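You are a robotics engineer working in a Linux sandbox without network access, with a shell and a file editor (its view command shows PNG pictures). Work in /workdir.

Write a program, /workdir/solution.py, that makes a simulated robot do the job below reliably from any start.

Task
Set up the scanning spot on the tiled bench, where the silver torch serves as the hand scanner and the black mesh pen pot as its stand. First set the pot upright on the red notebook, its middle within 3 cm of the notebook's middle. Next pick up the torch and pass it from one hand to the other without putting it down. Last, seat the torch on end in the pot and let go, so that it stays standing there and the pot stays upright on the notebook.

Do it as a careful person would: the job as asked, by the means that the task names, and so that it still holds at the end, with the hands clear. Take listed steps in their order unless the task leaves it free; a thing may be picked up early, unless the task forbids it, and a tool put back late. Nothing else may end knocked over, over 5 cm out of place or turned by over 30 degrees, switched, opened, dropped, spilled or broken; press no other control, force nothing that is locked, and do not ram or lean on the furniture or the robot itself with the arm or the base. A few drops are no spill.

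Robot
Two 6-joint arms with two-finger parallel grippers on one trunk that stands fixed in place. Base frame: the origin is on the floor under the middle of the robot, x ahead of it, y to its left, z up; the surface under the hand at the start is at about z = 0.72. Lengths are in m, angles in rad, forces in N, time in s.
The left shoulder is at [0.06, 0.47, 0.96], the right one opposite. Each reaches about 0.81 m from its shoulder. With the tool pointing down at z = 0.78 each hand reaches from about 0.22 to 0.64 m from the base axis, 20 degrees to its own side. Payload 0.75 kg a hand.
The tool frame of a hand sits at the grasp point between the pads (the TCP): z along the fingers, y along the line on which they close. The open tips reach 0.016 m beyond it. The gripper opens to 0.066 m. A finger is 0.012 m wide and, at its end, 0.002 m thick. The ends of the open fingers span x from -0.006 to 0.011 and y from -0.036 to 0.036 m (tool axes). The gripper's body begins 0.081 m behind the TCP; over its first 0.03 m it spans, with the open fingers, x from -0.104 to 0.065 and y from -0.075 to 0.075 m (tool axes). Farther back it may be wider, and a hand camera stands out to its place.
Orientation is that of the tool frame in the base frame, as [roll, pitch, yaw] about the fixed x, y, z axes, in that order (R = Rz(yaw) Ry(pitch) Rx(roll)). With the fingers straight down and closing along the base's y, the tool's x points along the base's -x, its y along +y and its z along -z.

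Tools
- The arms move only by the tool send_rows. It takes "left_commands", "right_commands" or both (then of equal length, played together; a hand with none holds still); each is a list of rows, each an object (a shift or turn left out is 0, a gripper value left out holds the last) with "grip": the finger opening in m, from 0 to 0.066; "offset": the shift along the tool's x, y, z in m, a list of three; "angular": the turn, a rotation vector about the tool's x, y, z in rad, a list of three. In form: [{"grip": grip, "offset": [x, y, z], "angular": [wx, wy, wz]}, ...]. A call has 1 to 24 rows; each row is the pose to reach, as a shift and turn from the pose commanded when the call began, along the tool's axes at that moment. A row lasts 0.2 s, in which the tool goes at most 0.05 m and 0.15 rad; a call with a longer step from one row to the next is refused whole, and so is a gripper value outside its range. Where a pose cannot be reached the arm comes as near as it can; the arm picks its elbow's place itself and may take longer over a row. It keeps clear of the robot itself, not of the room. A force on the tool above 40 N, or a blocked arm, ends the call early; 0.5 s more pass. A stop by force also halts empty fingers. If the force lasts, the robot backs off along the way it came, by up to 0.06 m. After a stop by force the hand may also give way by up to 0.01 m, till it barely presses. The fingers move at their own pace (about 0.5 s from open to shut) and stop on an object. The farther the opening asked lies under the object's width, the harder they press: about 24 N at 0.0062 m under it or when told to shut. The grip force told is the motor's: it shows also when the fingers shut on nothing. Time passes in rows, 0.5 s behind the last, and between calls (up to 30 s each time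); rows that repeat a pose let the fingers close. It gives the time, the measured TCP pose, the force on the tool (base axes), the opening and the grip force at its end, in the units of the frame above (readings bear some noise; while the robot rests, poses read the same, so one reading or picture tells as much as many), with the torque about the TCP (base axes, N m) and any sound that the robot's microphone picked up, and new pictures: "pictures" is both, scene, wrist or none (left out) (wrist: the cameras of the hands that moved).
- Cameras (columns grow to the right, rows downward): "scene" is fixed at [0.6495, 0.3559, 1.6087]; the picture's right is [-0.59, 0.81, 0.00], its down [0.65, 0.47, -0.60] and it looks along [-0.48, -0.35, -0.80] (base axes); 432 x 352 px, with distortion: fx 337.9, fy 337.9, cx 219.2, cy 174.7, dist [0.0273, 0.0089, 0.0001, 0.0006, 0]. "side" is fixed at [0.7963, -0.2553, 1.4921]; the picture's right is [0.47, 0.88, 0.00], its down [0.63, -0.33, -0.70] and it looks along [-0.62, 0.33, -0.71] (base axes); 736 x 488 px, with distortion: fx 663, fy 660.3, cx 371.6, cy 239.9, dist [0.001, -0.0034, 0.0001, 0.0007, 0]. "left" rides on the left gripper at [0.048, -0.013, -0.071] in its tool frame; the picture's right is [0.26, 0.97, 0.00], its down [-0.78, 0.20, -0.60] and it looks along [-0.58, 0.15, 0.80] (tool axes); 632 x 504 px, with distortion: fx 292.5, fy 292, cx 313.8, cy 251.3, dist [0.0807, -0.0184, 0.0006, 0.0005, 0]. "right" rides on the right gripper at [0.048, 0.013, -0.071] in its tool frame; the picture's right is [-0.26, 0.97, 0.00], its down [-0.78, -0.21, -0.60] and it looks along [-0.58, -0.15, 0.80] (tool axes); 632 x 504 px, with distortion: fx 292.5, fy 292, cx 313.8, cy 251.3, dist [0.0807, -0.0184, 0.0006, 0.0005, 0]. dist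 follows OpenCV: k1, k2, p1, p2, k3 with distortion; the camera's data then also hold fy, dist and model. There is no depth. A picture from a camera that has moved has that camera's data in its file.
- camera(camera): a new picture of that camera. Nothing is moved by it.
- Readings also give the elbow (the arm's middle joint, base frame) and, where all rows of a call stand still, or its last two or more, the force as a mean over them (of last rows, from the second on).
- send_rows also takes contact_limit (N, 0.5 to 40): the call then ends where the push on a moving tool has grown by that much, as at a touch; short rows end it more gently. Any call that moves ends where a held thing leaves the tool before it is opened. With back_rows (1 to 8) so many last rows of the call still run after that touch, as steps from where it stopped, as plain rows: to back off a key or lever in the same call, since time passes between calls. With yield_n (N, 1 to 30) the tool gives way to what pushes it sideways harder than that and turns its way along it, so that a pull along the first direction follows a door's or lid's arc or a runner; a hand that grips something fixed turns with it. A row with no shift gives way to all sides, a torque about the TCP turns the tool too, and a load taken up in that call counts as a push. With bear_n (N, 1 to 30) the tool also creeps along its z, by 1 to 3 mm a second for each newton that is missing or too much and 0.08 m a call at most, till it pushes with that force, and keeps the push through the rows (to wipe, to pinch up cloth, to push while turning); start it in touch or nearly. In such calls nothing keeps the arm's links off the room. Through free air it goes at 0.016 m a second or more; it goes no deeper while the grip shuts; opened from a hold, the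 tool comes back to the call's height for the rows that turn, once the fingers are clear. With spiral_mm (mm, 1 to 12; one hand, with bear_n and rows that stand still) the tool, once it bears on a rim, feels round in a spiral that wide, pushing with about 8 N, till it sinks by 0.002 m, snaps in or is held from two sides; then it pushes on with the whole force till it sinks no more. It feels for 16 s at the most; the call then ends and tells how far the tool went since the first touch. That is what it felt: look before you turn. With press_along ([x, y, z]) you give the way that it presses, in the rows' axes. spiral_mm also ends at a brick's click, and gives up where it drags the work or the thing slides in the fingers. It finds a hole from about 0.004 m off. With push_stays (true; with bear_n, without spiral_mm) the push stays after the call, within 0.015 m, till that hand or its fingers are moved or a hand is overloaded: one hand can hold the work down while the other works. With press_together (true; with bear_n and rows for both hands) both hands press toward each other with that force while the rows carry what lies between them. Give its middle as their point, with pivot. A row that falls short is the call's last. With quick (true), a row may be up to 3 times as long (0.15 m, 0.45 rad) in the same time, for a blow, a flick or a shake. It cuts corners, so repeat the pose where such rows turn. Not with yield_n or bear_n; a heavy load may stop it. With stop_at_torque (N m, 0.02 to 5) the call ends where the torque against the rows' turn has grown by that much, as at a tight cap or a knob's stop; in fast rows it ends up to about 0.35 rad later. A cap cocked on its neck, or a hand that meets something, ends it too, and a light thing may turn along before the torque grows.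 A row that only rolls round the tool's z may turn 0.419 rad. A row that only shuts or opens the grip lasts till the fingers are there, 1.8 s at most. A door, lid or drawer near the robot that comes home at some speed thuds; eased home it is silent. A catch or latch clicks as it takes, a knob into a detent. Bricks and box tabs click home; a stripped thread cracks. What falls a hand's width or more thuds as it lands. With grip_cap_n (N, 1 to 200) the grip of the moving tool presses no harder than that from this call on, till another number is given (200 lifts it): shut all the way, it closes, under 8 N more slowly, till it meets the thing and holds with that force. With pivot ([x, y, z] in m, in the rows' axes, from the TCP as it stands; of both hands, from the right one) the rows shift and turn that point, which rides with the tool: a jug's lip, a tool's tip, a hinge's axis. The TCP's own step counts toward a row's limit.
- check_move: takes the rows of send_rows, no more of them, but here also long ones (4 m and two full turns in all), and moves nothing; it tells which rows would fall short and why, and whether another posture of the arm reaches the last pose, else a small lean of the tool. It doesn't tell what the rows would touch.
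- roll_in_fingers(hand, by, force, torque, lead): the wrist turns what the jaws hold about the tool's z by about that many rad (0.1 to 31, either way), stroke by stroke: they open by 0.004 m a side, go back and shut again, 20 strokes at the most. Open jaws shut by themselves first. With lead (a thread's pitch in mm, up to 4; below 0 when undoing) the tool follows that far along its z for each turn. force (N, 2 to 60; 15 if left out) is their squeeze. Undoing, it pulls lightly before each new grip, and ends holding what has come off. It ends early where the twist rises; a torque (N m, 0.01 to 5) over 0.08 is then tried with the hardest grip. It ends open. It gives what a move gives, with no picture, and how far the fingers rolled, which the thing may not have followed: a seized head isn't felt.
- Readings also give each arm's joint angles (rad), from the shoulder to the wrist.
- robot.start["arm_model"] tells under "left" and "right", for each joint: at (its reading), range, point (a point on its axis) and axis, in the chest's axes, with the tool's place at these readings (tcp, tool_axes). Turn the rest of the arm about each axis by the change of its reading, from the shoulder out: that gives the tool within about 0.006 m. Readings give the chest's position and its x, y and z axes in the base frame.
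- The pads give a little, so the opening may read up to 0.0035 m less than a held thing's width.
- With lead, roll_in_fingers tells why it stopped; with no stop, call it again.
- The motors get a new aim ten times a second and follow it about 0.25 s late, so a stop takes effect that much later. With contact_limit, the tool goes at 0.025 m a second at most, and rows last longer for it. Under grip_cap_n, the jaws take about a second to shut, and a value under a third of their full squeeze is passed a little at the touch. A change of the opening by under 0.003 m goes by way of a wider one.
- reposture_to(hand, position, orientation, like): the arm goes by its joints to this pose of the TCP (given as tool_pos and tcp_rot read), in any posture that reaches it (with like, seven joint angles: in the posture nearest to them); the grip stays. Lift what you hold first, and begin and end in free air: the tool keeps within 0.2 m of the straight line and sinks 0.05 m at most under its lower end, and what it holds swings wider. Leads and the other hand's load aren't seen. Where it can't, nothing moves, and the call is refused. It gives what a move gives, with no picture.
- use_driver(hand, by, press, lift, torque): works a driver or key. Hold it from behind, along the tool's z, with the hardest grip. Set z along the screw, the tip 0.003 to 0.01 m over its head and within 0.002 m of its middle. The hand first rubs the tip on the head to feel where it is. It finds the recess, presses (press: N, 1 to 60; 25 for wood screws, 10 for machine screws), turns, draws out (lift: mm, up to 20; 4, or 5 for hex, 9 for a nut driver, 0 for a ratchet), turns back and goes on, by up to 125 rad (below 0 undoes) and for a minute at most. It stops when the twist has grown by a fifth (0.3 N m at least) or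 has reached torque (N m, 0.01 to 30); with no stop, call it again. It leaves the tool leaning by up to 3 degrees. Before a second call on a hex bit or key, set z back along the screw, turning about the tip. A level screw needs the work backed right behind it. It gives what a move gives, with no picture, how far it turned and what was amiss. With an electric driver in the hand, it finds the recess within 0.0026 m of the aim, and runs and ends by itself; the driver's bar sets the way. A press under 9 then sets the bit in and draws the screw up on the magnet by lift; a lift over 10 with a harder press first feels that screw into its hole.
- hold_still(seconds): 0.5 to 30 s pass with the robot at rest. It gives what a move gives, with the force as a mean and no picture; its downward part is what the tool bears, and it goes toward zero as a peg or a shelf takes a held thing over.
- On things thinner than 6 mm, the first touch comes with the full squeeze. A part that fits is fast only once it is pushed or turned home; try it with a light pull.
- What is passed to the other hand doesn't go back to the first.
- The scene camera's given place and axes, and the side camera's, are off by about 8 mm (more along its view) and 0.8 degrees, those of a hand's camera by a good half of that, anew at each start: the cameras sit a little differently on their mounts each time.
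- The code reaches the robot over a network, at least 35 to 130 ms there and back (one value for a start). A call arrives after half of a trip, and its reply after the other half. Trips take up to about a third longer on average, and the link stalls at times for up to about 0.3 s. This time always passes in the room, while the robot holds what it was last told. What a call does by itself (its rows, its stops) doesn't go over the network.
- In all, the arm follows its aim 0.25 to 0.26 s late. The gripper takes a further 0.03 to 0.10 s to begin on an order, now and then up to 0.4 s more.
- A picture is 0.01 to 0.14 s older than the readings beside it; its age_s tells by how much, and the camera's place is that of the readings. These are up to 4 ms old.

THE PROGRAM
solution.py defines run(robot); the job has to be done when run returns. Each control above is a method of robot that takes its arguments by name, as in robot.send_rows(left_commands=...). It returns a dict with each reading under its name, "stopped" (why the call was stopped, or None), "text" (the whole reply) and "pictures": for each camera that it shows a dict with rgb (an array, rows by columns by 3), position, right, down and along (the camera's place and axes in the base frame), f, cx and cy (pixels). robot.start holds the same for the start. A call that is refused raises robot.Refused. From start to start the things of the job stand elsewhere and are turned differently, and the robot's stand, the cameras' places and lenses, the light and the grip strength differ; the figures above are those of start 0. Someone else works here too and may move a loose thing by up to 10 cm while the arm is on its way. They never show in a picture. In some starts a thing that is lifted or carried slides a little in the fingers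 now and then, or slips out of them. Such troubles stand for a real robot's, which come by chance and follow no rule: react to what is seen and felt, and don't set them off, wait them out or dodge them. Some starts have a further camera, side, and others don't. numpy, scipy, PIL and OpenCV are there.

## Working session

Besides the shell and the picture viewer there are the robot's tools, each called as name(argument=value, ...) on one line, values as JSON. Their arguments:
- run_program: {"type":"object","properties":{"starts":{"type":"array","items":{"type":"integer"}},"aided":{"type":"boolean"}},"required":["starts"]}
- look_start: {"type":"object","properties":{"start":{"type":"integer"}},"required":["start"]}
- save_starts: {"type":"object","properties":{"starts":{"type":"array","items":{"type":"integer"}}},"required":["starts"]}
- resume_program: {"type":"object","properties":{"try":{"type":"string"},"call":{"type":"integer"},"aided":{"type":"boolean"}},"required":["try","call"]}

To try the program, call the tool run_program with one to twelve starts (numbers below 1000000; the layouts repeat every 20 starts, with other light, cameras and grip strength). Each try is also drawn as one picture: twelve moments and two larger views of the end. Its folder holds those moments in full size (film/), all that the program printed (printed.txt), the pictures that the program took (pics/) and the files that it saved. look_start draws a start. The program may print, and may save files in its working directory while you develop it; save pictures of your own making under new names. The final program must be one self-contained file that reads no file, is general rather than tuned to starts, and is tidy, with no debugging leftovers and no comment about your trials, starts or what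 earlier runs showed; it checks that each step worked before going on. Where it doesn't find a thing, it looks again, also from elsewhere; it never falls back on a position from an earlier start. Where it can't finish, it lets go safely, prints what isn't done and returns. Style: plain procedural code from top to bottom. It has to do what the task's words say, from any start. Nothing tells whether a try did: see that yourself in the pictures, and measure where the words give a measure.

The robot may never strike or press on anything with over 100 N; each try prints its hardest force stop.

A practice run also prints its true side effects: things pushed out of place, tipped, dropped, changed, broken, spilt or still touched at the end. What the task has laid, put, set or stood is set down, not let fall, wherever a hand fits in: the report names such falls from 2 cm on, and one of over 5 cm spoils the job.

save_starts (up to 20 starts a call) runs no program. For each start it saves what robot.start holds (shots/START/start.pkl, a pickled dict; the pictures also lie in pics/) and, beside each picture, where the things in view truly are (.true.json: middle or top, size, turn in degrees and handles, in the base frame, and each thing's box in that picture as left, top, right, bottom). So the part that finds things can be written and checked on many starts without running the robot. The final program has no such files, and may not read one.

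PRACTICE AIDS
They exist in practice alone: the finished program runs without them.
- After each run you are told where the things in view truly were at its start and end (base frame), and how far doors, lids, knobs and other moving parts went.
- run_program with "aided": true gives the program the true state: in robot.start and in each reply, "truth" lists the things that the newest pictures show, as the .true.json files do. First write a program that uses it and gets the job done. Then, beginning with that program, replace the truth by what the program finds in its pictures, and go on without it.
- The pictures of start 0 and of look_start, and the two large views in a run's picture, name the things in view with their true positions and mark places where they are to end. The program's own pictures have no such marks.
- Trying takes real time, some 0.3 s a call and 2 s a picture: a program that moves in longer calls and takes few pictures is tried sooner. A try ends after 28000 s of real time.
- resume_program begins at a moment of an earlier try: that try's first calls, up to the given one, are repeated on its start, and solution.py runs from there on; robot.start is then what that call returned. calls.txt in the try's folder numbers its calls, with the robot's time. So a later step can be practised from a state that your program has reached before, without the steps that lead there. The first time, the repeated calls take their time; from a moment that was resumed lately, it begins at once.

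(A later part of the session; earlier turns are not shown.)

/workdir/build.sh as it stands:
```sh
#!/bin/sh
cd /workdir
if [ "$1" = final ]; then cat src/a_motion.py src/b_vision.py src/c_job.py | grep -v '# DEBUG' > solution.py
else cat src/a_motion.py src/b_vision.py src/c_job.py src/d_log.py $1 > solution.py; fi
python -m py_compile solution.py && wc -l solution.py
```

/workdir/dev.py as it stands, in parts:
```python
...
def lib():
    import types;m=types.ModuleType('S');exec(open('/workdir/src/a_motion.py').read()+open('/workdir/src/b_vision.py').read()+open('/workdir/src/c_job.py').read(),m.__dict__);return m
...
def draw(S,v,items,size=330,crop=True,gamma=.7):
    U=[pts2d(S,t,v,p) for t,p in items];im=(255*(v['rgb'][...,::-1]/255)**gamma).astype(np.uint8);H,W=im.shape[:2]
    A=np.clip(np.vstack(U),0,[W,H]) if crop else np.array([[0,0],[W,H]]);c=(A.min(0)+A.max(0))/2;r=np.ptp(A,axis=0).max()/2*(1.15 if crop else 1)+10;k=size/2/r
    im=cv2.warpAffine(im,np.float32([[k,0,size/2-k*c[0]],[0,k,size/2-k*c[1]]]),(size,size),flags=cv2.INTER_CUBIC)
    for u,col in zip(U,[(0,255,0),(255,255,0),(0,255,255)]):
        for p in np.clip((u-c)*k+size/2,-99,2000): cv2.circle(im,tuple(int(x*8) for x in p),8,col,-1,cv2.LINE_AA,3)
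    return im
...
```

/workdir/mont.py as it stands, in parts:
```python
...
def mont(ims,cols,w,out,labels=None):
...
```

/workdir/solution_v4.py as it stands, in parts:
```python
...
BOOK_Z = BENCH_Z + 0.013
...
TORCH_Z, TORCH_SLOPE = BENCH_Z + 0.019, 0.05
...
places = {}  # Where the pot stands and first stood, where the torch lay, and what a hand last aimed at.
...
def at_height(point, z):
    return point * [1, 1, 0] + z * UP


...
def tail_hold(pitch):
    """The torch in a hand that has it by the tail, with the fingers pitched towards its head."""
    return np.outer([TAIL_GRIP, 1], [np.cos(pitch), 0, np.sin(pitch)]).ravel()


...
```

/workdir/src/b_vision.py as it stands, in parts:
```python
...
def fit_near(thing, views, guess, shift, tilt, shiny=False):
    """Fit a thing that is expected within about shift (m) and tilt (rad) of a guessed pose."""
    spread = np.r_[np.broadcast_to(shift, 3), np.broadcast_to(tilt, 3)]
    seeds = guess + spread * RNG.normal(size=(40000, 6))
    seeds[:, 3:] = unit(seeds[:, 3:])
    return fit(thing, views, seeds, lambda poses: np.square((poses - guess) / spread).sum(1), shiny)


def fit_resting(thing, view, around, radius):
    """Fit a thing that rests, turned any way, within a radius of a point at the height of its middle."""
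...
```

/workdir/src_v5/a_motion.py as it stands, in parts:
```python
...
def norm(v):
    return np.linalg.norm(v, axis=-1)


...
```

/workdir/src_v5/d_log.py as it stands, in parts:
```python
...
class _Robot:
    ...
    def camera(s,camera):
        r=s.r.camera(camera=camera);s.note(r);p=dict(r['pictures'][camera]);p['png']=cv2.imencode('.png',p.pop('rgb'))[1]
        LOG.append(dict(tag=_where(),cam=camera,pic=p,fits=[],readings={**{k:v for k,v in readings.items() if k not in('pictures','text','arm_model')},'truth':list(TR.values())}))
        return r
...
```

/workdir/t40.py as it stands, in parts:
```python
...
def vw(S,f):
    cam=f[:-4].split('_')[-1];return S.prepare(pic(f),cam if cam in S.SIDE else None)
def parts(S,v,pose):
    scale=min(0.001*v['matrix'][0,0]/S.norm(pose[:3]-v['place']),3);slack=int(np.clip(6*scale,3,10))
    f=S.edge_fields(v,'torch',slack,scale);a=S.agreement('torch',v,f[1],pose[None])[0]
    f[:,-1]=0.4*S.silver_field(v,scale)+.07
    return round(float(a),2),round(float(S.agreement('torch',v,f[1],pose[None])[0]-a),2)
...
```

run_program(starts=[160,161,162,163,164,165,166,167,168,169])

```text
start 160: the program ran to its end; ended at 185 s after 113 calls; force stops 0; side effects: none; picture: runs/054_start160/film.png
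truly, at the start (base frame, m): pen pot middle [0.287, -0.212, 0.769], turned -15.0 degrees; notebook middle [0.362, 0.087, 0.726], turned 0.0 degrees; torch middle [0.405, 0.297, 0.742], turned 45.0 degrees; low wooden cupboard middle [1.047, -0.862, 0.95], turned -90.0 degrees; marker pen middle [0.33, 0.429, 0.729], turned 0.0 degrees
truly, at the end (base frame, m): pen pot middle [0.366, 0.096, 0.782], turned -12.0 degrees; notebook middle [0.362, 0.087, 0.726], turned 0.0 degrees; torch middle [0.363, 0.103, 0.819], turned -72.0 degrees; low wooden cupboard middle [1.047, -0.862, 0.95], turned -90.0 degrees; marker pen middle [0.33, 0.429, 0.729], turned 0.0 degrees; first lid wing of the open box middle [0.373, 0.643, 0.819], turned to 6.0 degrees (shut 90.0, open 0.0); tuck flap of the open box middle [0.383, 0.73, 0.884], turned to 4.0 degrees (shut 90.0, open 0.0)
truly, parts that move: first lid wing of the open box turns from 90 (shut) to 0 (open) degrees: 6 at the start, 6 to 6 on the way, 6 at the end; tuck flap of the open box turns from 90 (shut) to 0 (open) degrees: 4 at the start, 4 to 4 on the way, 4 at the end; first side wall of the open box turns from 90 (shut) to 0 (open) degrees: 90 at the start, 90 to 90 on the way, 90 at the end; first back ear of the open box turns from 90 (shut) to 0 (open) degrees: 90 at the start, 90 to 90 on the way, 90 at the end; lid of the open box turns from 90 (shut) to -10 (open) degrees: -8 at the start, -8 to -8 on the way, -8 at the end; rim fold of the open box turns from 90 (shut) to 0 (open) degrees: 90 at the start, 90 to 90 on the way, 90 at the end; back wall of the open box turns from 90 (shut) to 0 (open) degrees: 90 at the start, 90 to 90 on the way, 90 at the end; front wall of the open box turns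 from 90 (shut) to 0 (open) degrees: 90 at the start, 90 to 90 on the way, 90 at the end
Done.

start 161: the program ran to its end; ended at 173 s after 107 calls; force stops 0; side effects: none; picture: runs/054_start161/film.png
truly, at the start (base frame, m): pen pot middle [0.396, -0.203, 0.769], turned -86.0 degrees; notebook middle [0.305, 0.031, 0.726], turned 6.0 degrees; torch middle [0.296, 0.343, 0.742], turned -158.0 degrees; low wooden cupboard middle [1.047, -0.762, 0.95], turned -90.0 degrees; marker pen middle [0.33, 0.439, 0.729], turned 0.0 degrees; striped cushion middle [0.68, 0.094, 0.75]
truly, at the end (base frame, m): pen pot middle [0.308, 0.042, 0.782], turned -61.0 degrees; notebook middle [0.305, 0.031, 0.726], turned 6.0 degrees; torch middle [0.305, 0.047, 0.819], turned -72.0 degrees; low wooden cupboard middle [1.047, -0.762, 0.95], turned -90.0 degrees; marker pen middle [0.33, 0.439, 0.729], turned 0.0 degrees
truly, parts that move: first lid wing of the open box turns from 90 (shut) to 0 (open) degrees: 6 at the start, 6 to 6 on the way, 6 at the end; first side wall of the open box turns from 90 (shut) to 0 (open) degrees: 90 at the start, 90 to 90 on the way, 90 at the end; first back ear of the open box turns from 90 (shut) to 0 (open) degrees: 90 at the start, 90 to 90 on the way, 90 at the end
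Done.

start 162: the program ran to its end; ended at 193 s after 118 calls; force stops 0; side effects: none; picture: runs/054_start162/film.png
truly, at the start (base frame, m): pen pot middle [0.365, -0.157, 0.769], turned 86.0 degrees; notebook middle [0.399, 0.076, 0.726], turned -10.0 degrees; torch middle [0.412, 0.246, 0.742], turned -169.0 degrees; low wooden cupboard middle [1.147, -1.062, 0.95], turned -90.0 degrees; first lid wing of the open box middle [0.473, 0.444, 0.819], turned to 6.0 degrees (shut 90.0, open 0.0); marker pen middle [0.43, 0.419, 0.729], turned 0.0 degrees; first side wall of the open box middle [0.415, 0.458, 0.748], turned to 90.0 degrees (shut 90.0, open 0.0); first front ear of the open box middle [0.364, 0.478, 0.749], turned to 90.0 degrees (shut 90.0, open 0.0); lid of the open box middle [0.475, 0.53, 0.823], turned to -8.0 degrees (shut 90.0, open -10.0); first back ear of the open box middle [0.466, 0.478, 0.748], turned to 90.0 degrees (shut 90.0, open 0.0); rim fold of the open box middle [0.364, 0.53, 0.775], turned to 90.0 degrees (shut 90.0, open 0.0); locking flap of the open box middle [0.366, 0.53, 0.748], turned to 90.0 degrees (shut 90.0, open 0.0); front wall of the open box middle [0.362, 0.53, 0.748], turned to 90.0 degrees (shut 90.0, open 0.0); back wall of the open box middle [0.468, 0.53, 0.748], turned to 90.0 degrees (shut 90.0, open 0.0); open cardboard box middle [0.415, 0.53, 0.721], turned -180.0 degrees
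truly, at the end (base frame, m): pen pot middle [0.396, 0.083, 0.782], turned 120.0 degrees; notebook middle [0.399, 0.076, 0.726], turned -10.0 degrees; torch middle [0.394, 0.086, 0.819], turned -64.0 degrees; low wooden cupboard middle [1.147, -1.062, 0.95], turned -90.0 degrees; first side wall of the open box middle [0.415, 0.458, 0.748], turned to 90.0 degrees (shut 90.0, open 0.0); rim fold of the open box middle [0.364, 0.53, 0.775], turned to 90.0 degrees (shut 90.0, open 0.0); marker pen middle [0.43, 0.419, 0.729], turned 0.0 degrees; locking flap of the open box middle [0.366, 0.53, 0.748], turned to 90.0 degrees (shut 90.0, open 0.0); front wall of the open box middle [0.362, 0.53, 0.748], turned to 90.0 degrees (shut 90.0, open 0.0); open cardboard box middle [0.415, 0.53, 0.721], turned -180.0 degrees
truly, parts that move: first lid wing of the open box turns from 90 (shut) to 0 (open) degrees: 6 at the start, 6 to 6 on the way, 6 at the end; first side wall of the open box turns from 90 (shut) to 0 (open) degrees: 90 at the start, 90 to 90 on the way, 90 at the end; first front ear of the open box turns from 90 (shut) to 0 (open) degrees: 90 at the start, 90 to 90 on the way, 90 at the end; lid of the open box turns from 90 (shut) to -10 (open) degrees: -8 at the start, -8 to -8 on the way, -8 at the end; first back ear of the open box turns from 90 (shut) to 0 (open) degrees: 90 at the start, 90 to 90 on the way, 90 at the end; rim fold of the open box turns from 90 (shut) to 0 (open) degrees: 90 at the start, 90 to 90 on the way, 90 at the end; locking flap of the open box turns from 90 (shut) to 0 (open) degrees: 90 at the start, 90 to 90 on the way, 90 at the end; front wall of the open box turns from 90 (shut) to 0 (open) degrees: 90 at the start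, 90 to 90 on the way, 90 at the end
Trying again: the pot is not where it was.
Done.

start 163: the program ran to its end; ended at 152 s after 93 calls; force stops 0; side effects: none; picture: runs/054_start163/film.png
truly, at the start (base frame, m): pen pot middle [0.323, -0.211, 0.769], turned 63.0 degrees; notebook middle [0.447, 0.014, 0.726], turned 46.0 degrees; torch middle [0.562, 0.148, 0.742], turned 123.0 degrees; low wooden cupboard middle [0.202, -1.208, 0.95], turned -135.0 degrees; marker pen middle [0.606, 0.21, 0.729], turned -45.0 degrees; striped cushion middle [0.547, -0.344, 0.75]
truly, at the end (base frame, m): pen pot middle [0.444, 0.023, 0.782], turned 75.0 degrees; notebook middle [0.447, 0.014, 0.726], turned 46.0 degrees; torch middle [0.442, 0.027, 0.819], turned -98.0 degrees; low wooden cupboard middle [0.202, -1.208, 0.95], turned -135.0 degrees; striped cushion middle [0.547, -0.344, 0.75]; marker pen middle [0.606, 0.21, 0.729], turned -45.0 degrees
truly, parts that move: first lid wing of the open box turns from 90 (shut) to 0 (open) degrees: 6 at the start, 6 to 6 on the way, 6 at the end; first side wall of the open box turns from 90 (shut) to 0 (open) degrees: 90 at the start, 90 to 90 on the way, 90 at the end; tuck flap of the open box turns from 90 (shut) to 0 (open) degrees: 4 at the start, 4 to 4 on the way, 4 at the end; first back ear of the open box turns from 90 (shut) to 0 (open) degrees: 90 at the start, 90 to 90 on the way, 90 at the end; lid of the open box turns from 90 (shut) to -10 (open) degrees: -8 at the start, -8 to -8 on the way, -8 at the end; first front ear of the open box turns from 90 (shut) to 0 (open) degrees: 90 at the start, 90 to 90 on the way, 90 at the end; rim fold of the open box turns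 from 90 (shut) to 0 (open) degrees: 90 at the start, 90 to 90 on the way, 90 at the end; locking flap of the open box turns from 90 (shut) to 0 (open) degrees: 90 at the start, 90 to 90 on the way, 90 at the end
Done.

start 164: the program ran to its end; ended at 193 s after 110 calls; force stops 0; side effects: none; picture: runs/054_start164/film.png
truly, at the start (base frame, m): pen pot middle [0.342, -0.019, 0.769], turned -105.0 degrees; notebook middle [0.285, 0.193, 0.726], turned 72.0 degrees; torch middle [0.322, 0.488, 0.742], turned -135.0 degrees; low wooden cupboard middle [0.997, -0.762, 0.95], turned -90.0 degrees; marker pen middle [0.28, 0.586, 0.729], turned 0.0 degrees; striped cushion middle [0.63, 0.093, 0.75]
truly, at the end (base frame, m): pen pot middle [0.291, 0.184, 0.782], turned -90.0 degrees; notebook middle [0.285, 0.193, 0.726], turned 72.0 degrees; torch middle [0.286, 0.188, 0.819], turned -55.0 degrees; low wooden cupboard middle [0.997, -0.762, 0.95], turned -90.0 degrees
truly, parts that move: first lid wing of the open box turns from 90 (shut) to 0 (open) degrees: 6 at the start, 6 to 6 on the way, 6 at the end; first side wall of the open box turns from 90 (shut) to 0 (open) degrees: 90 at the start, 90 to 90 on the way, 90 at the end; tuck flap of the open box turns from 90 (shut) to 0 (open) degrees: 4 at the start, 4 to 4 on the way, 4 at the end; lid of the open box turns from 90 (shut) to -10 (open) degrees: -8 at the start, -8 to -8 on the way, -8 at the end; back wall of the open box turns from 90 (shut) to 0 (open) degrees: 90 at the start, 90 to 90 on the way, 90 at the end; first front ear of the open box turns from 90 (shut) to 0 (open) degrees: 90 at the start, 90 to 90 on the way, 90 at the end; first back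 ear of the open box turns from 90 (shut) to 0 (open) degrees: 90 at the start, 90 to 90 on the way, 90 at the end; front wall of the open box turns from 90 (shut) to 0 (open) degrees: 90 at the start, 90 to 90 on the way, 90 at the end
Done.

start 165: the program ran to its end; ended at 153 s after 97 calls; force stops 0; side effects: none; picture: runs/054_start165/film.png
truly, at the start (base frame, m): pen pot middle [0.333, -0.203, 0.769], turned -131.0 degrees; notebook middle [0.428, 0.008, 0.726], turned 99.0 degrees; torch middle [0.629, 0.206, 0.742], turned 176.0 degrees; low wooden cupboard middle [0.237, -1.173, 0.95], turned -135.0 degrees
truly, at the end (base frame, m): pen pot middle [0.432, 0.006, 0.782], turned -125.0 degrees; notebook middle [0.428, 0.008, 0.726], turned 99.0 degrees; torch middle [0.429, 0.01, 0.819], turned -81.0 degrees; low wooden cupboard middle [0.237, -1.173, 0.95], turned -135.0 degrees; striped cushion middle [0.582, -0.309, 0.75]
truly, parts that move: first lid wing of the open box turns from 90 (shut) to 0 (open) degrees: 6 at the start, 6 to 6 on the way, 6 at the end; first side wall of the open box turns from 90 (shut) to 0 (open) degrees: 90 at the start, 90 to 90 on the way, 90 at the end; first back ear of the open box turns from 90 (shut) to 0 (open) degrees: 90 at the start, 90 to 90 on the way, 90 at the end; lid of the open box turns from 90 (shut) to -10 (open) degrees: -8 at the start, -8 to -8 on the way, -8 at the end; rim fold of the open box turns from 90 (shut) to 0 (open) degrees: 90 at the start, 90 to 90 on the way, 90 at the end; locking flap of the open box turns from 90 (shut) to 0 (open) degrees: 90 at the start, 90 to 90 on the way, 90 at the end; front wall of the open box turns from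 90 (shut) to 0 (open) degrees: 90 at the start, 90 to 90 on the way, 90 at the end; back wall of the open box turns from 90 (shut) to 0 (open) degrees: 90 at the start, 90 to 90 on the way, 90 at the end
Done.

start 166: the program ran to its end; ended at 165 s after 100 calls; force stops 0; side effects: none; picture: runs/054_start166/film.png
truly, at the start (base frame, m): pen pot middle [0.33, -0.078, 0.769], turned -175.0 degrees; notebook middle [0.536, 0.147, 0.726], turned -112.0 degrees; torch middle [0.716, 0.23, 0.742], turned -69.0 degrees; low wooden cupboard middle [0.237, -1.173, 0.95], turned -135.0 degrees; striped cushion middle [0.582, -0.309, 0.75]
truly, at the end (base frame, m): pen pot middle [0.532, 0.141, 0.782], turned -155.0 degrees; notebook middle [0.536, 0.147, 0.726], turned -112.0 degrees; torch middle [0.533, 0.147, 0.819], turned -84.0 degrees; low wooden cupboard middle [0.237, -1.173, 0.95], turned -135.0 degrees; striped cushion middle [0.582, -0.309, 0.75]
truly, parts that move: first lid wing of the open box turns from 90 (shut) to 0 (open) degrees: 6 at the start, 6 to 6 on the way, 6 at the end; first side wall of the open box turns from 90 (shut) to 0 (open) degrees: 90 at the start, 90 to 90 on the way, 90 at the end; tuck flap of the open box turns from 90 (shut) to 0 (open) degrees: 4 at the start, 4 to 4 on the way, 4 at the end; lid of the open box turns from 90 (shut) to -10 (open) degrees: -8 at the start, -8 to -8 on the way, -8 at the end; rim fold of the open box turns from 90 (shut) to 0 (open) degrees: 90 at the start, 90 to 90 on the way, 90 at the end; locking flap of the open box turns from 90 (shut) to 0 (open) degrees: 90 at the start, 90 to 90 on the way, 90 at the end; front wall of the open box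 turns from 90 (shut) to 0 (open) degrees: 90 at the start, 90 to 90 on the way, 90 at the end; back wall of the open box turns from 90 (shut) to 0 (open) degrees: 90 at the start, 90 to 90 on the way, 90 at the end
Done.

start 167: the program ran to its end; ended at 166 s after 106 calls; force stops 0; side effects: none; picture: runs/054_start167/film.png
truly, at the start (base frame, m): pen pot middle [0.424, -0.123, 0.769], turned -58.0 degrees; notebook middle [0.47, 0.059, 0.726], turned -99.0 degrees; torch middle [0.441, 0.236, 0.742], turned 33.0 degrees; low wooden cupboard middle [1.197, -0.912, 0.95], turned -90.0 degrees; marker pen middle [0.48, 0.386, 0.729], turned 0.0 degrees
truly, at the end (base frame, m): pen pot middle [0.461, 0.062, 0.782], turned -29.0 degrees; notebook middle [0.47, 0.059, 0.726], turned -99.0 degrees; torch middle [0.457, 0.064, 0.819], turned -70.0 degrees; low wooden cupboard middle [1.197, -0.912, 0.95], turned -90.0 degrees; marker pen middle [0.48, 0.386, 0.729], turned 0.0 degrees; first lid wing of the open box middle [0.523, 0.594, 0.819], turned to 6.0 degrees (shut 90.0, open 0.0); tuck flap of the open box middle [0.533, 0.68, 0.884], turned to 4.0 degrees (shut 90.0, open 0.0); first side wall of the open box middle [0.465, 0.608, 0.748], turned to 90.0 degrees (shut 90.0, open 0.0); lid of the open box middle [0.525, 0.68, 0.823], turned to -8.0 degrees (shut 90.0, open -10.0)
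truly, parts that move: first lid wing of the open box turns from 90 (shut) to 0 (open) degrees: 6 at the start, 6 to 6 on the way, 6 at the end; tuck flap of the open box turns from 90 (shut) to 0 (open) degrees: 4 at the start, 4 to 4 on the way, 4 at the end; first side wall of the open box turns from 90 (shut) to 0 (open) degrees: 90 at the start, 90 to 90 on the way, 90 at the end; rim fold of the open box turns from 90 (shut) to 0 (open) degrees: 90 at the start, 90 to 90 on the way, 90 at the end; lid of the open box turns from 90 (shut) to -10 (open) degrees: -8 at the start, -8 to -8 on the way, -8 at the end; front wall of the open box turns from 90 (shut) to 0 (open) degrees: 90 at the start, 90 to 90 on the way, 90 at the end; back wall of the open box turns from 90 (shut) to 0 (open) degrees: 90 at the start, 90 to 90 on the way, 90 at the end
Done.

start 168: the program ran to its end; ended at 182 s after 107 calls; force stops 0; side effects: none; picture: runs/054_start168/film.png
truly, at the start (base frame, m): pen pot middle [0.494, -0.249, 0.769], turned 143.0 degrees; notebook middle [0.41, 0.075, 0.726], turned 30.0 degrees; torch middle [0.493, 0.291, 0.742], turned -150.0 degrees; low wooden cupboard middle [1.147, -0.962, 0.95], turned -90.0 degrees; marker pen middle [0.43, 0.379, 0.729], turned 0.0 degrees
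truly, at the end (base frame, m): pen pot middle [0.407, 0.073, 0.782], turned -155.0 degrees; notebook middle [0.41, 0.075, 0.726], turned 30.0 degrees; torch middle [0.403, 0.081, 0.819], turned -66.0 degrees; low wooden cupboard middle [1.147, -0.962, 0.95], turned -90.0 degrees; first lid wing of the open box middle [0.473, 0.543, 0.819], turned to 6.0 degrees (shut 90.0, open 0.0); tuck flap of the open box middle [0.483, 0.63, 0.884], turned to 4.0 degrees (shut 90.0, open 0.0); marker pen middle [0.43, 0.379, 0.729], turned 0.0 degrees; lid of the open box middle [0.475, 0.63, 0.823], turned to -8.0 degrees (shut 90.0, open -10.0); first side wall of the open box middle [0.415, 0.558, 0.748], turned to 90.0 degrees (shut 90.0, open 0.0); rim fold of the open box middle [0.364, 0.63, 0.775], turned to 90.0 degrees (shut 90.0, open 0.0)
truly, parts that move: first lid wing of the open box turns from 90 (shut) to 0 (open) degrees: 6 at the start, 6 to 6 on the way, 6 at the end; tuck flap of the open box turns from 90 (shut) to 0 (open) degrees: 4 at the start, 4 to 4 on the way, 4 at the end; lid of the open box turns from 90 (shut) to -10 (open) degrees: -8 at the start, -8 to -8 on the way, -8 at the end; first side wall of the open box turns from 90 (shut) to 0 (open) degrees: 90 at the start, 90 to 90 on the way, 90 at the end; rim fold of the open box turns from 90 (shut) to 0 (open) degrees: 90 at the start, 90 to 90 on the way, 90 at the end; locking flap of the open box turns from 90 (shut) to 0 (open) degrees: 90 at the start, 90 to 90 on the way, 90 at the end; front wall of the open box turns from 90 (shut) to 0 (open) degrees: 90 at the start, 90 to 90 on the way, 90 at the end; back wall of the open box turns from 90 (shut) to 0 (open) degrees: 90 at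 the start, 90 to 90 on the way, 90 at the end
Done.

start 169: the program ran to its end; ended at 235 s after 143 calls; force stops 0; side effects: none; picture: runs/054_start169/film.png
truly, at the start (base frame, m): pen pot middle [0.317, 0.052, 0.769], turned -166.0 degrees; notebook middle [0.328, 0.242, 0.726], turned -62.0 degrees; torch middle [0.336, 0.443, 0.742], turned -153.0 degrees; low wooden cupboard middle [1.047, -0.662, 0.95], turned -90.0 degrees; upper wooden drawer middle [0.722, -0.659, 1.063], slid to 0.0 (shut 0.0, open 0.28); marker pen middle [0.33, 0.546, 0.729], turned 0.0 degrees; lower wooden drawer middle [0.722, -0.659, 0.909], slid to 0.0 (shut 0.0, open 0.28)
truly, at the end (base frame, m): pen pot middle [0.334, 0.231, 0.782], turned -141.0 degrees; notebook middle [0.328, 0.242, 0.726], turned -62.0 degrees; torch middle [0.341, 0.062, 0.736], turned 89.0 degrees; low wooden cupboard middle [1.047, -0.662, 0.95], turned -90.0 degrees; marker pen middle [0.33, 0.546, 0.729], turned 0.0 degrees; upper wooden drawer middle [0.722, -0.659, 1.063], slid to 0.0 (shut 0.0, open 0.28)
truly, parts that move: upper wooden drawer slides from 0 (shut) to 280 (open) mm: 0 at the start, 0 to 0 on the way, 0 at the end; lower wooden drawer slides from 0 (shut) to 280 (open) mm: 0 at the start, 0 to 0 on the way, 0 at the end; first lid wing of the open box turns from 90 (shut) to 0 (open) degrees: 6 at the start, 6 to 6 on the way, 6 at the end; first side wall of the open box turns from 90 (shut) to 0 (open) degrees: 90 at the start, 90 to 90 on the way, 90 at the end
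Trying again: the torch does not get over the pot.
Trying again: the torch does not get over the pot.
Trying again: the torch does not get over the pot.
Done.
```

run_program(starts=[170,171,172,173,174,175,176,177,178,179])

```text
start 170: the program ran to its end; ended at 152 s after 97 calls; force stops 0; side effects: none; picture: runs/055_start170/film.png
truly, at the start (base frame, m): pen pot middle [0.327, -0.155, 0.769], turned -128.0 degrees; notebook middle [0.338, 0.033, 0.726], turned 107.0 degrees; torch middle [0.342, 0.35, 0.742], turned -100.0 degrees; low wooden cupboard middle [1.047, -0.862, 0.95], turned -90.0 degrees; marker pen middle [0.33, 0.461, 0.729], turned 0.0 degrees
truly, at the end (base frame, m): pen pot middle [0.34, 0.044, 0.782], turned -120.0 degrees; notebook middle [0.338, 0.033, 0.726], turned 107.0 degrees; torch middle [0.339, 0.052, 0.819], turned -90.0 degrees; low wooden cupboard middle [1.047, -0.862, 0.95], turned -90.0 degrees; marker pen middle [0.33, 0.461, 0.729], turned 0.0 degrees; first lid wing of the open box middle [0.373, 0.644, 0.819], turned to 6.0 degrees (shut 90.0, open 0.0); tuck flap of the open box middle [0.383, 0.73, 0.884], turned to 4.0 degrees (shut 90.0, open 0.0)
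truly, parts that move: first lid wing of the open box turns from 90 (shut) to 0 (open) degrees: 6 at the start, 6 to 6 on the way, 6 at the end; tuck flap of the open box turns from 90 (shut) to 0 (open) degrees: 4 at the start, 4 to 4 on the way, 4 at the end; lid of the open box turns from 90 (shut) to -10 (open) degrees: -8 at the start, -8 to -8 on the way, -8 at the end; back wall of the open box turns from 90 (shut) to 0 (open) degrees: 90 at the start, 90 to 90 on the way, 90 at the end; first side wall of the open box turns from 90 (shut) to 0 (open) degrees: 90 at the start, 90 to 90 on the way, 90 at the end; first back ear of the open box turns from 90 (shut) to 0 (open) degrees: 90 at the start, 90 to 90 on the way, 90 at the end; rim fold of the open box turns from 90 (shut) to 0 (open) degrees: 90 at the start, 90 to 90 on the way, 90 at the end; locking flap of the open box turns from 90 (shut) to 0 (open) degrees: 90 at the start, 90 to 90 on the way, 90 at the end
Done.

start 171: the program ran to its end; ended at 172 s after 102 calls; force stops 0; side effects: none; picture: runs/055_start171/film.png
truly, at the start (base frame, m): pen pot middle [0.308, -0.214, 0.769], turned 74.0 degrees; notebook middle [0.386, 0.016, 0.726], turned -127.0 degrees; torch middle [0.528, 0.151, 0.742], turned -154.0 degrees; low wooden cupboard middle [0.202, -1.208, 0.95], turned -135.0 degrees; striped cushion middle [0.547, -0.344, 0.75]; marker pen middle [0.624, 0.228, 0.729], turned -45.0 degrees
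truly, at the end (base frame, m): pen pot middle [0.384, 0.029, 0.782], turned 81.0 degrees; notebook middle [0.386, 0.016, 0.726], turned -127.0 degrees; torch middle [0.383, 0.032, 0.819], turned -71.0 degrees; low wooden cupboard middle [0.202, -1.208, 0.95], turned -135.0 degrees; striped cushion middle [0.547, -0.344, 0.75]; marker pen middle [0.624, 0.228, 0.729], turned -45.0 degrees
truly, parts that move: first lid wing of the open box turns from 90 (shut) to 0 (open) degrees: 6 at the start, 6 to 6 on the way, 6 at the end; first side wall of the open box turns from 90 (shut) to 0 (open) degrees: 90 at the start, 90 to 90 on the way, 90 at the end; first front ear of the open box turns from 90 (shut) to 0 (open) degrees: 90 at the start, 90 to 90 on the way, 90 at the end; tuck flap of the open box turns from 90 (shut) to 0 (open) degrees: 4 at the start, 4 to 4 on the way, 4 at the end; rim fold of the open box turns from 90 (shut) to 0 (open) degrees: 90 at the start, 90 to 90 on the way, 90 at the end; lid of the open box turns from 90 (shut) to -10 (open) degrees: -8 at the start, -8 to -8 on the way, -8 at the end; locking flap of the open box turns from 90 (shut) to 0 (open) degrees: 90 at the start, 90 to 90 on the way, 90 at the end; front wall of the open box turns from 90 (shut) to 0 (open) degrees: 90 at the start, 90 to 90 on the way, 90 at the end
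Done.

start 172: the program ran to its end; ended at 182 s after 109 calls; force stops 0; side effects: none; picture: runs/055_start172/film.png
truly, at the start (base frame, m): pen pot middle [0.316, -0.152, 0.769], turned 89.0 degrees; notebook middle [0.415, 0.11, 0.726], turned 83.0 degrees; torch middle [0.434, 0.291, 0.742], turned 17.0 degrees; low wooden cupboard middle [1.097, -0.912, 0.95], turned -90.0 degrees; marker pen middle [0.38, 0.379, 0.729], turned 0.0 degrees
truly, at the end (base frame, m): pen pot middle [0.398, 0.112, 0.782], turned 70.0 degrees; notebook middle [0.415, 0.11, 0.726], turned 83.0 degrees; torch middle [0.398, 0.116, 0.819], turned -87.0 degrees; low wooden cupboard middle [1.097, -0.912, 0.95], turned -90.0 degrees; marker pen middle [0.38, 0.379, 0.729], turned 0.0 degrees; first lid wing of the open box middle [0.423, 0.594, 0.819], turned to 6.0 degrees (shut 90.0, open 0.0); tuck flap of the open box middle [0.433, 0.68, 0.884], turned to 4.0 degrees (shut 90.0, open 0.0); lid of the open box middle [0.425, 0.68, 0.823], turned to -8.0 degrees (shut 90.0, open -10.0); first side wall of the open box middle [0.365, 0.608, 0.748], turned to 90.0 degrees (shut 90.0, open 0.0)
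truly, parts that move: first lid wing of the open box turns from 90 (shut) to 0 (open) degrees: 6 at the start, 6 to 6 on the way, 6 at the end; tuck flap of the open box turns from 90 (shut) to 0 (open) degrees: 4 at the start, 4 to 4 on the way, 4 at the end; lid of the open box turns from 90 (shut) to -10 (open) degrees: -8 at the start, -8 to -8 on the way, -8 at the end; first side wall of the open box turns from 90 (shut) to 0 (open) degrees: 90 at the start, 90 to 90 on the way, 90 at the end; rim fold of the open box turns from 90 (shut) to 0 (open) degrees: 90 at the start, 90 to 90 on the way, 90 at the end; locking flap of the open box turns from 90 (shut) to 0 (open) degrees: 90 at the start, 90 to 90 on the way, 90 at the end; back wall of the open box turns from 90 (shut) to 0 (open) degrees: 90 at the start, 90 to 90 on the way, 90 at the end
Done.

start 173: the program ran to its end; ended at 210 s after 128 calls; force stops 0; side effects: none; picture: runs/055_start173/film.png
truly, at the start (base frame, m): pen pot middle [0.351, -0.161, 0.769], turned -127.0 degrees; notebook middle [0.467, -0.035, 0.726], turned 42.0 degrees; torch middle [0.583, 0.065, 0.742], turned 147.0 degrees; low wooden cupboard middle [0.237, -1.244, 0.95], turned -135.0 degrees; striped cushion middle [0.583, -0.379, 0.75]
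truly, at the end (base frame, m): pen pot middle [0.48, -0.023, 0.782], turned -118.0 degrees; notebook middle [0.467, -0.034, 0.726], turned 42.0 degrees; torch middle [0.479, -0.02, 0.819], turned -80.0 degrees; low wooden cupboard middle [0.237, -1.244, 0.95], turned -135.0 degrees; striped cushion middle [0.583, -0.379, 0.75]
truly, parts that move: first side wall of the open box turns from 90 (shut) to 0 (open) degrees: 90 at the start, 90 to 90 on the way, 90 at the end; first lid wing of the open box turns from 90 (shut) to 0 (open) degrees: 6 at the start, 6 to 6 on the way, 6 at the end; first back ear of the open box turns from 90 (shut) to 0 (open) degrees: 90 at the start, 90 to 90 on the way, 90 at the end; lid of the open box turns from 90 (shut) to -10 (open) degrees: -8 at the start, -8 to -8 on the way, -8 at the end; rim fold of the open box turns from 90 (shut) to 0 (open) degrees: 90 at the start, 90 to 90 on the way, 90 at the end; locking flap of the open box turns from 90 (shut) to 0 (open) degrees: 90 at the start, 90 to 90 on the way, 90 at the end; front wall of the open box turns from 90 (shut) to 0 (open) degrees: 90 at the start, 90 to 90 on the way, 90 at the end; back wall of the open box turns from 90 (shut) to 0 (open) degrees: 90 at the start, 90 to 90 on the way, 90 at the end
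Trying again: the torch has slipped from the fingers.
Done.

start 174: the program ran to its end; ended at 181 s after 110 calls; force stops 0; side effects: none; picture: runs/055_start174/film.png
truly, at the start (base frame, m): pen pot middle [0.327, -0.144, 0.769], turned -146.0 degrees; notebook middle [0.483, 0.097, 0.726], turned 116.0 degrees; torch middle [0.631, 0.243, 0.742], turned 101.0 degrees; low wooden cupboard middle [0.237, -1.173, 0.95], turned -135.0 degrees; striped cushion middle [0.582, -0.309, 0.75]
truly, at the end (base frame, m): pen pot middle [0.476, 0.099, 0.782], turned -173.0 degrees; notebook middle [0.483, 0.097, 0.726], turned 116.0 degrees; torch middle [0.479, 0.098, 0.819], turned -84.0 degrees; low wooden cupboard middle [0.237, -1.173, 0.95], turned -135.0 degrees; striped cushion middle [0.582, -0.309, 0.75]
truly, parts that move: first lid wing of the open box turns from 90 (shut) to 0 (open) degrees: 6 at the start, 6 to 6 on the way, 6 at the end; first side wall of the open box turns from 90 (shut) to 0 (open) degrees: 90 at the start, 90 to 90 on the way, 90 at the end; first front ear of the open box turns from 90 (shut) to 0 (open) degrees: 90 at the start, 90 to 90 on the way, 90 at the end; first back ear of the open box turns from 90 (shut) to 0 (open) degrees: 90 at the start, 90 to 90 on the way, 90 at the end; lid of the open box turns from 90 (shut) to -10 (open) degrees: -8 at the start, -8 to -8 on the way, -8 at the end; rim fold of the open box turns from 90 (shut) to 0 (open) degrees: 90 at the start, 90 to 90 on the way, 90 at the end; front wall of the open box turns from 90 (shut) to 0 (open) degrees: 90 at the start, 90 to 90 on the way, 90 at the end; locking flap of the open box turns from 90 (shut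) to 0 (open) degrees: 90 at the start, 90 to 90 on the way, 90 at the end
Done.

start 175: the program ran to its end; ended at 171 s after 107 calls; force stops 0; side effects: none; picture: runs/055_start175/film.png
truly, at the start (base frame, m): pen pot middle [0.317, -0.293, 0.769], turned 21.0 degrees; notebook middle [0.489, -0.003, 0.726], turned 165.0 degrees; torch middle [0.708, 0.161, 0.742], turned 139.0 degrees; low wooden cupboard middle [0.272, -1.208, 0.95], turned -135.0 degrees
truly, at the end (base frame, m): pen pot middle [0.49, 0.005, 0.782], turned 19.0 degrees; notebook middle [0.489, -0.003, 0.726], turned 165.0 degrees; torch middle [0.492, 0.006, 0.819], turned -93.0 degrees; low wooden cupboard middle [0.272, -1.208, 0.95], turned -135.0 degrees; striped cushion middle [0.618, -0.344, 0.75]
truly, parts that move: first lid wing of the open box turns from 90 (shut) to 0 (open) degrees: 6 at the start, 6 to 6 on the way, 6 at the end; first side wall of the open box turns from 90 (shut) to 0 (open) degrees: 90 at the start, 90 to 90 on the way, 90 at the end; lid of the open box turns from 90 (shut) to -10 (open) degrees: -8 at the start, -8 to -8 on the way, -8 at the end; rim fold of the open box turns from 90 (shut) to 0 (open) degrees: 90 at the start, 90 to 90 on the way, 90 at the end; locking flap of the open box turns from 90 (shut) to 0 (open) degrees: 90 at the start, 90 to 90 on the way, 90 at the end; front wall of the open box turns from 90 (shut) to 0 (open) degrees: 90 at the start, 90 to 90 on the way, 90 at the end; back wall of the open box turns from 90 (shut) to 0 (open) degrees: 90 at the start, 90 to 90 on the way, 90 at the end; first front ear of the open box turns from 90 (shut) to 0 (open) degrees: 90 at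 the start, 90 to 90 on the way, 90 at the end
Done.

start 176: the program ran to its end; ended at 167 s after 103 calls; force stops 0; side effects: none; picture: runs/055_start176/film.png
truly, at the start (base frame, m): pen pot middle [0.351, -0.195, 0.769], turned 52.0 degrees; notebook middle [0.375, 0.107, 0.726], turned 86.0 degrees; torch middle [0.488, 0.318, 0.742], turned -90.0 degrees; low wooden cupboard middle [1.097, -0.912, 0.95], turned -90.0 degrees; marker pen middle [0.38, 0.419, 0.729], turned 0.0 degrees
truly, at the end (base frame, m): pen pot middle [0.376, 0.113, 0.782], turned 50.0 degrees; notebook middle [0.375, 0.107, 0.726], turned 86.0 degrees; torch middle [0.374, 0.117, 0.819], turned -71.0 degrees; low wooden cupboard middle [1.097, -0.912, 0.95], turned -90.0 degrees; first lid wing of the open box middle [0.423, 0.593, 0.819], turned to 6.0 degrees (shut 90.0, open 0.0); marker pen middle [0.38, 0.419, 0.729], turned 0.0 degrees; tuck flap of the open box middle [0.433, 0.68, 0.884], turned to 4.0 degrees (shut 90.0, open 0.0); lid of the open box middle [0.425, 0.68, 0.823], turned to -8.0 degrees (shut 90.0, open -10.0); first side wall of the open box middle [0.365, 0.608, 0.748], turned to 90.0 degrees (shut 90.0, open 0.0)
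truly, parts that move: first lid wing of the open box turns from 90 (shut) to 0 (open) degrees: 6 at the start, 6 to 6 on the way, 6 at the end; tuck flap of the open box turns from 90 (shut) to 0 (open) degrees: 4 at the start, 4 to 4 on the way, 4 at the end; lid of the open box turns from 90 (shut) to -10 (open) degrees: -8 at the start, -8 to -8 on the way, -8 at the end; first side wall of the open box turns from 90 (shut) to 0 (open) degrees: 90 at the start, 90 to 90 on the way, 90 at the end; rim fold of the open box turns from 90 (shut) to 0 (open) degrees: 90 at the start, 90 to 90 on the way, 90 at the end; back wall of the open box turns from 90 (shut) to 0 (open) degrees: 90 at the start, 90 to 90 on the way, 90 at the end; locking flap of the open box turns from 90 (shut) to 0 (open) degrees: 90 at the start, 90 to 90 on the way, 90 at the end; front wall of the open box turns from 90 (shut) to 0 (open) degrees: 90 at the start, 90 to 90 on the way, 90 at the end
Done.

start 177: the program ran to its end; ended at 192 s after 116 calls; force stops 0; side effects: none; picture: runs/055_start177/film.png
truly, at the start (base frame, m): pen pot middle [0.326, -0.168, 0.769], turned -113.0 degrees; notebook middle [0.349, 0.132, 0.726], turned -82.0 degrees; torch middle [0.299, 0.383, 0.742], turned -110.0 degrees; low wooden cupboard middle [1.047, -0.712, 0.95], turned -90.0 degrees
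truly, at the end (base frame, m): pen pot middle [0.342, 0.131, 0.782], turned -77.0 degrees; notebook middle [0.349, 0.132, 0.726], turned -82.0 degrees; torch middle [0.341, 0.134, 0.819], turned -78.0 degrees; low wooden cupboard middle [1.047, -0.712, 0.95], turned -90.0 degrees; marker pen middle [0.33, 0.493, 0.729], turned 0.0 degrees
truly, parts that move: first side wall of the open box turns from 90 (shut) to 0 (open) degrees: 90 at the start, 90 to 90 on the way, 90 at the end; lower wooden drawer slides from 0 (shut) to 280 (open) mm: 0 at the start, 0 to 0 on the way, 0 at the end
Done.

start 178: the program ran to its end; ended at 161 s after 105 calls; force stops 0; side effects: none; picture: runs/055_start178/film.png
truly, at the start (base frame, m): pen pot middle [0.234, -0.31, 0.769], turned 126.0 degrees; notebook middle [0.417, -0.016, 0.726], turned -126.0 degrees; torch middle [0.545, 0.074, 0.742], turned 139.0 degrees; low wooden cupboard middle [0.272, -1.208, 0.95], turned -135.0 degrees; striped cushion middle [0.618, -0.344, 0.75]
truly, at the end (base frame, m): pen pot middle [0.416, -0.015, 0.782], turned 137.0 degrees; notebook middle [0.417, -0.015, 0.726], turned -126.0 degrees; torch middle [0.404, -0.008, 0.819], turned -69.0 degrees; low wooden cupboard middle [0.272, -1.208, 0.95], turned -135.0 degrees; striped cushion middle [0.618, -0.344, 0.75]
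truly, parts that move: first lid wing of the open box turns from 90 (shut) to 0 (open) degrees: 6 at the start, 6 to 6 on the way, 6 at the end; first side wall of the open box turns from 90 (shut) to 0 (open) degrees: 90 at the start, 90 to 90 on the way, 90 at the end
Done.

start 179: the program ran to its end; ended at 151 s after 101 calls; force stops 0; side effects: none; picture: runs/055_start179/film.png
truly, at the start (base frame, m): pen pot middle [0.322, -0.168, 0.769], turned 48.0 degrees; notebook middle [0.4, -0.031, 0.726], turned 56.0 degrees; torch middle [0.523, 0.137, 0.742], turned -44.0 degrees; low wooden cupboard middle [0.202, -1.208, 0.95], turned -135.0 degrees; marker pen middle [0.598, 0.202, 0.729], turned -45.0 degrees
truly, at the end (base frame, m): pen pot middle [0.403, -0.015, 0.782], turned 52.0 degrees; notebook middle [0.4, -0.031, 0.726], turned 56.0 degrees; torch middle [0.402, -0.01, 0.819], turned -138.0 degrees; low wooden cupboard middle [0.202, -1.208, 0.95], turned -135.0 degrees; striped cushion middle [0.547, -0.344, 0.75]; marker pen middle [0.598, 0.202, 0.729], turned -45.0 degrees
truly, parts that move: first lid wing of the open box turns from 90 (shut) to 0 (open) degrees: 6 at the start, 6 to 6 on the way, 6 at the end; first side wall of the open box turns from 90 (shut) to 0 (open) degrees: 90 at the start, 90 to 90 on the way, 90 at the end; tuck flap of the open box turns from 90 (shut) to 0 (open) degrees: 4 at the start, 4 to 4 on the way, 4 at the end; first front ear of the open box turns from 90 (shut) to 0 (open) degrees: 90 at the start, 90 to 90 on the way, 90 at the end; first back ear of the open box turns from 90 (shut) to 0 (open) degrees: 90 at the start, 90 to 90 on the way, 90 at the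 end; lid of the open box turns from 90 (shut) to -10 (open) degrees: -8 at the start, -8 to -8 on the way, -8 at the end; rim fold of the open box turns from 90 (shut) to 0 (open) degrees: 90 at the start, 90 to 90 on the way, 90 at the end; locking flap of the open box turns from 90 (shut) to 0 (open) degrees: 90 at the start, 90 to 90 on the way, 90 at the end
Done.
```

```bash
cd /workdir; P=runs/054_start169/pics; ls $P | grep png | tail -14 | tr '\n' ' '; sed -n 84,143p runs/054_start169/calls.txt | awk '{printf "%s:%s ",$1,substr($4,1,3)}'; echo
cat > t43.py <<'E'
from t40 import *
S=lib();fs=sorted(glob.glob('runs/054_start169/pics/*.png'))[-8:];ims=[];lab=[]
for f in fs[:2]+fs[-3:-1]:
    v=vw(S,f);pot,ps=S.fit_resting('pot',v,np.array([.334,.231,.782]),.1)
    s=np.r_[pot[:3]+(S.SEATED-S.POT_HEIGHT/2)*pot[3:],-pot[3:]]
    t,sc=S.fit_near('torch',[v],s,.008,.12,shiny=True);print(f[-13:],pot.round(3),round(ps,2),round(sc,2),parts(S,v,t),S.norm(t[:3]-s[:3]).round(3))
    ims.append(draw(S,v,[('pot',pot),('torch',t)],400,False)[40:360]);lab.append(f[-13:])
mont(ims,2,480,'v/m.png',lab)
E
python t43.py
```

```text
066_left.png 070_left.png 089_right.png 092_right.png 096_right.png 109_left.png 112_left.png 124_left.png 128_left.png 140_left.png 144_left.png 165_left.png 168_left.png 170_left.png 84:rep 85:rep 86:rep 87:sen 88:sen 89:cam 90:rep 91:rep 92:cam 93:sen 94:sen 95:sen 96:sen 97:rep 98:rep 99:rep 100:sen 101:sen 102:cam 103:rep 104:rep 105:cam 106:sen 107:sen 108:sen 109:sen 110:rep 111:rep 112:rep 113:rep 114:sen 115:sen 116:cam 117:rep 118:rep 119:cam 120:sen 121:sen 122:sen 123:sen 124:rep 125:rep 126:rep 127:rep 128:rep 129:sen 130:sen 131:sen 132:sen 133:sen 134:sen 135:rep 136:rep 137:cam 138:rep 139:cam 140:rep 141:cam 142:rep 
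/112_left.png [ 0.334  0.229  0.79  -0.07  -0.019  0.997] 0.51 0.12 (0.28, -0.16) 0.023
/124_left.png [ 0.325  0.248  0.778 -0.012 -0.008  1.   ] 0.53 0.13 (0.19, -0.06) 0.011
/165_left.png [ 0.335  0.234  0.79  -0.071 -0.025  0.997] 0.6 0.11 (0.28, -0.17) 0.009
/168_left.png [ 0.329  0.244  0.784 -0.043 -0.017  0.999] 0.54 0.16 (0.21, -0.05) 0.009
```

View /workdir/v/m.png

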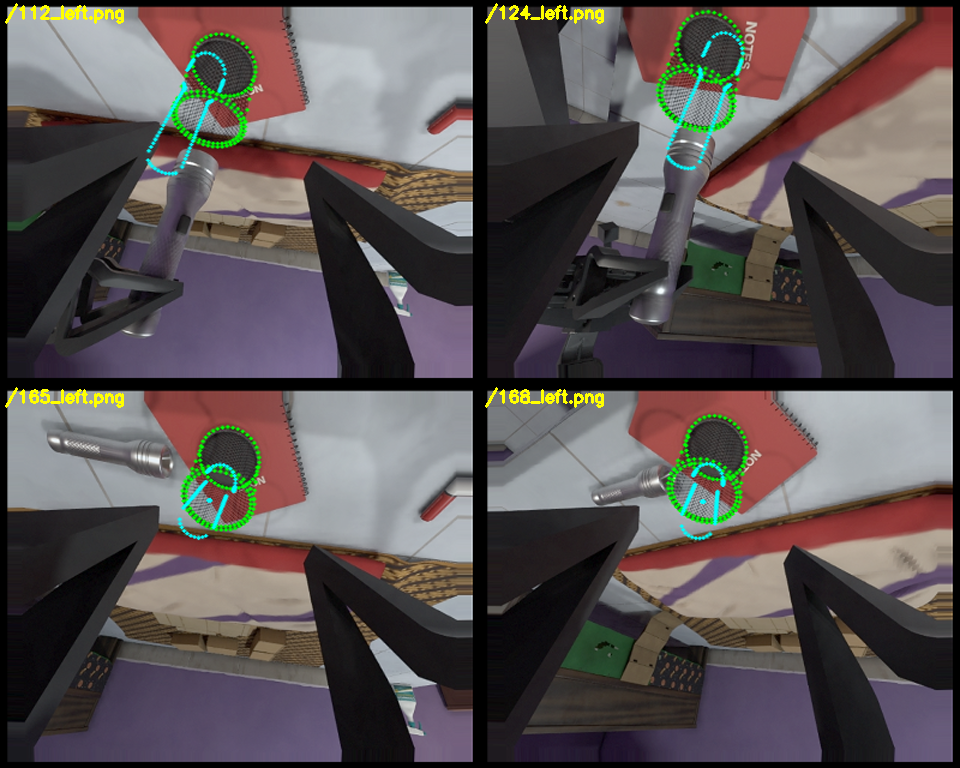

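```bash
cd /workdir && cat > t44.py <<'E'
from t40 import *
import solution_v4,solution_v5
for S in(solution_v4,solution_v5):
    out=[]
    for k in range(8):
        v=vw(S,'runs/054_start169/pics/168_left.png');pot,ps=S.fit_resting('pot',v,np.array([.334,.231,.782]),.1)
        s=np.r_[pot[:3]+(S.SEATED-S.POT_HEIGHT/2)*pot[3:],-pot[3:]]
        t,sc=S.fit_near('torch',[v],s,.008,.12,shiny=True);out.append(f'{sc:.2f}@{S.norm(t[:3]-s[:3])*1000:.0f}')
    print(*out)
S=solution_v5;out=[]
for r in sorted(glob.glob('runs/05[45]_start*'))+sorted(glob.glob('runs/044_start*')):
    if r.endswith('169'): continue
    v=vw(S,sorted(glob.glob(r+'/pics/*.png'))[-2]);ray=np.array([0,-.42,1])@v['axes'];c=v['place']+ray*(.8-v['place'][2])/ray[2]
    pot,ps=S.fit_resting('pot',v,S.at_height(c,.782),.1);s=np.r_[pot[:3]+(S.SEATED-S.POT_HEIGHT/2)*pot[3:],-pot[3:]]
    t,sc=S.fit_near('torch',[v],s,.008,.12,shiny=True);out.append(f'{sc:.2f}@{S.norm(t[:3]-s[:3])*1000:.0f}')
print('true',*sorted(out))
E
python t44.py
cat > x_res169.py <<'E'
_run2=run
def run(robot):
    robot.start['pictures']={c:robot.camera(camera=c)['pictures'][c] for c in('scene','left','right')}
    global fit_lens,set_pot,pick_torch,pass_torch
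    fl=fit_lens;fit_lens=lambda p,h:fl(p,h) if h=='left' else np.zeros(3)
    keep=set_pot,pick_torch,pass_torch
    def set_pot(robot):
        places.update({'pot':np.array([.335,.235,BOOK_Z]),'pot at first':np.array([.32,.05,BOOK_Z]),'torch':np.array([.336,.443,TORCH_Z,-.89,-.45,.05])})
    pick_torch=lambda robot,taker:('left',None)
    def pass_torch(*a):
        global set_pot,pick_torch,pass_torch
        set_pot,pick_torch,pass_torch=keep
        return tail_hold(np.radians(5))
    _run2(robot)
E
./build.sh x_res169.py
```

```text
0.27@13 0.36@18 0.27@15 0.12@5 0.26@16 0.35@18 0.37@20 0.29@14
0.24@19 0.44@14 0.45@15 0.16@9 0.44@15 0.22@19 0.21@9 0.37@14
true 0.30@3 0.34@3 0.35@6 0.35@6 0.35@9 0.36@3 0.38@1 0.39@2 0.39@5 0.40@3 0.40@5 0.41@1 0.41@3 0.41@4 0.41@6 0.43@2 0.43@2 0.44@7 0.44@8 0.45@3 0.46@2 0.46@3 0.46@5 0.46@5 0.46@7 0.47@4 0.49@4 0.51@2 0.55@2
1145 solution.py
```

resume_program(try="054_start169", call=86, aided=true)

```text
start 169: the program ran to its end; ended at 186 s after 26 calls; force stops 0; side effects: none; picture: runs/056_start169/film.png
truly, at the start (base frame, m): pen pot middle [0.317, 0.052, 0.769], turned -166.0 degrees; notebook middle [0.328, 0.242, 0.726], turned -62.0 degrees; torch middle [0.336, 0.443, 0.742], turned -153.0 degrees; low wooden cupboard middle [1.047, -0.662, 0.95], turned -90.0 degrees; upper wooden drawer middle [0.722, -0.659, 1.063], slid to 0.0 (shut 0.0, open 0.28); marker pen middle [0.33, 0.546, 0.729], turned 0.0 degrees; lower wooden drawer middle [0.722, -0.659, 0.909], slid to 0.0 (shut 0.0, open 0.28)
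truly, at the end (base frame, m): pen pot middle [0.334, 0.23, 0.782], turned -142.0 degrees; notebook middle [0.328, 0.242, 0.726], turned -62.0 degrees; torch middle [0.332, 0.232, 0.819], turned -44.0 degrees; low wooden cupboard middle [1.047, -0.662, 0.95], turned -90.0 degrees; marker pen middle [0.33, 0.546, 0.729], turned 0.0 degrees; upper wooden drawer middle [0.722, -0.659, 1.063], slid to 0.0 (shut 0.0, open 0.28)
truly, parts that move: upper wooden drawer slides from 0 (shut) to 280 (open) mm: 0 at the start, 0 to 0 on the way, 0 at the end; lower wooden drawer slides from 0 (shut) to 280 (open) mm: 0 at the start, 0 to 0 on the way, 0 at the end; first side wall of the open box turns from 90 (shut) to 0 (open) degrees: 90 at the start, 90 to 90 on the way, 90 at the end
Done.
```

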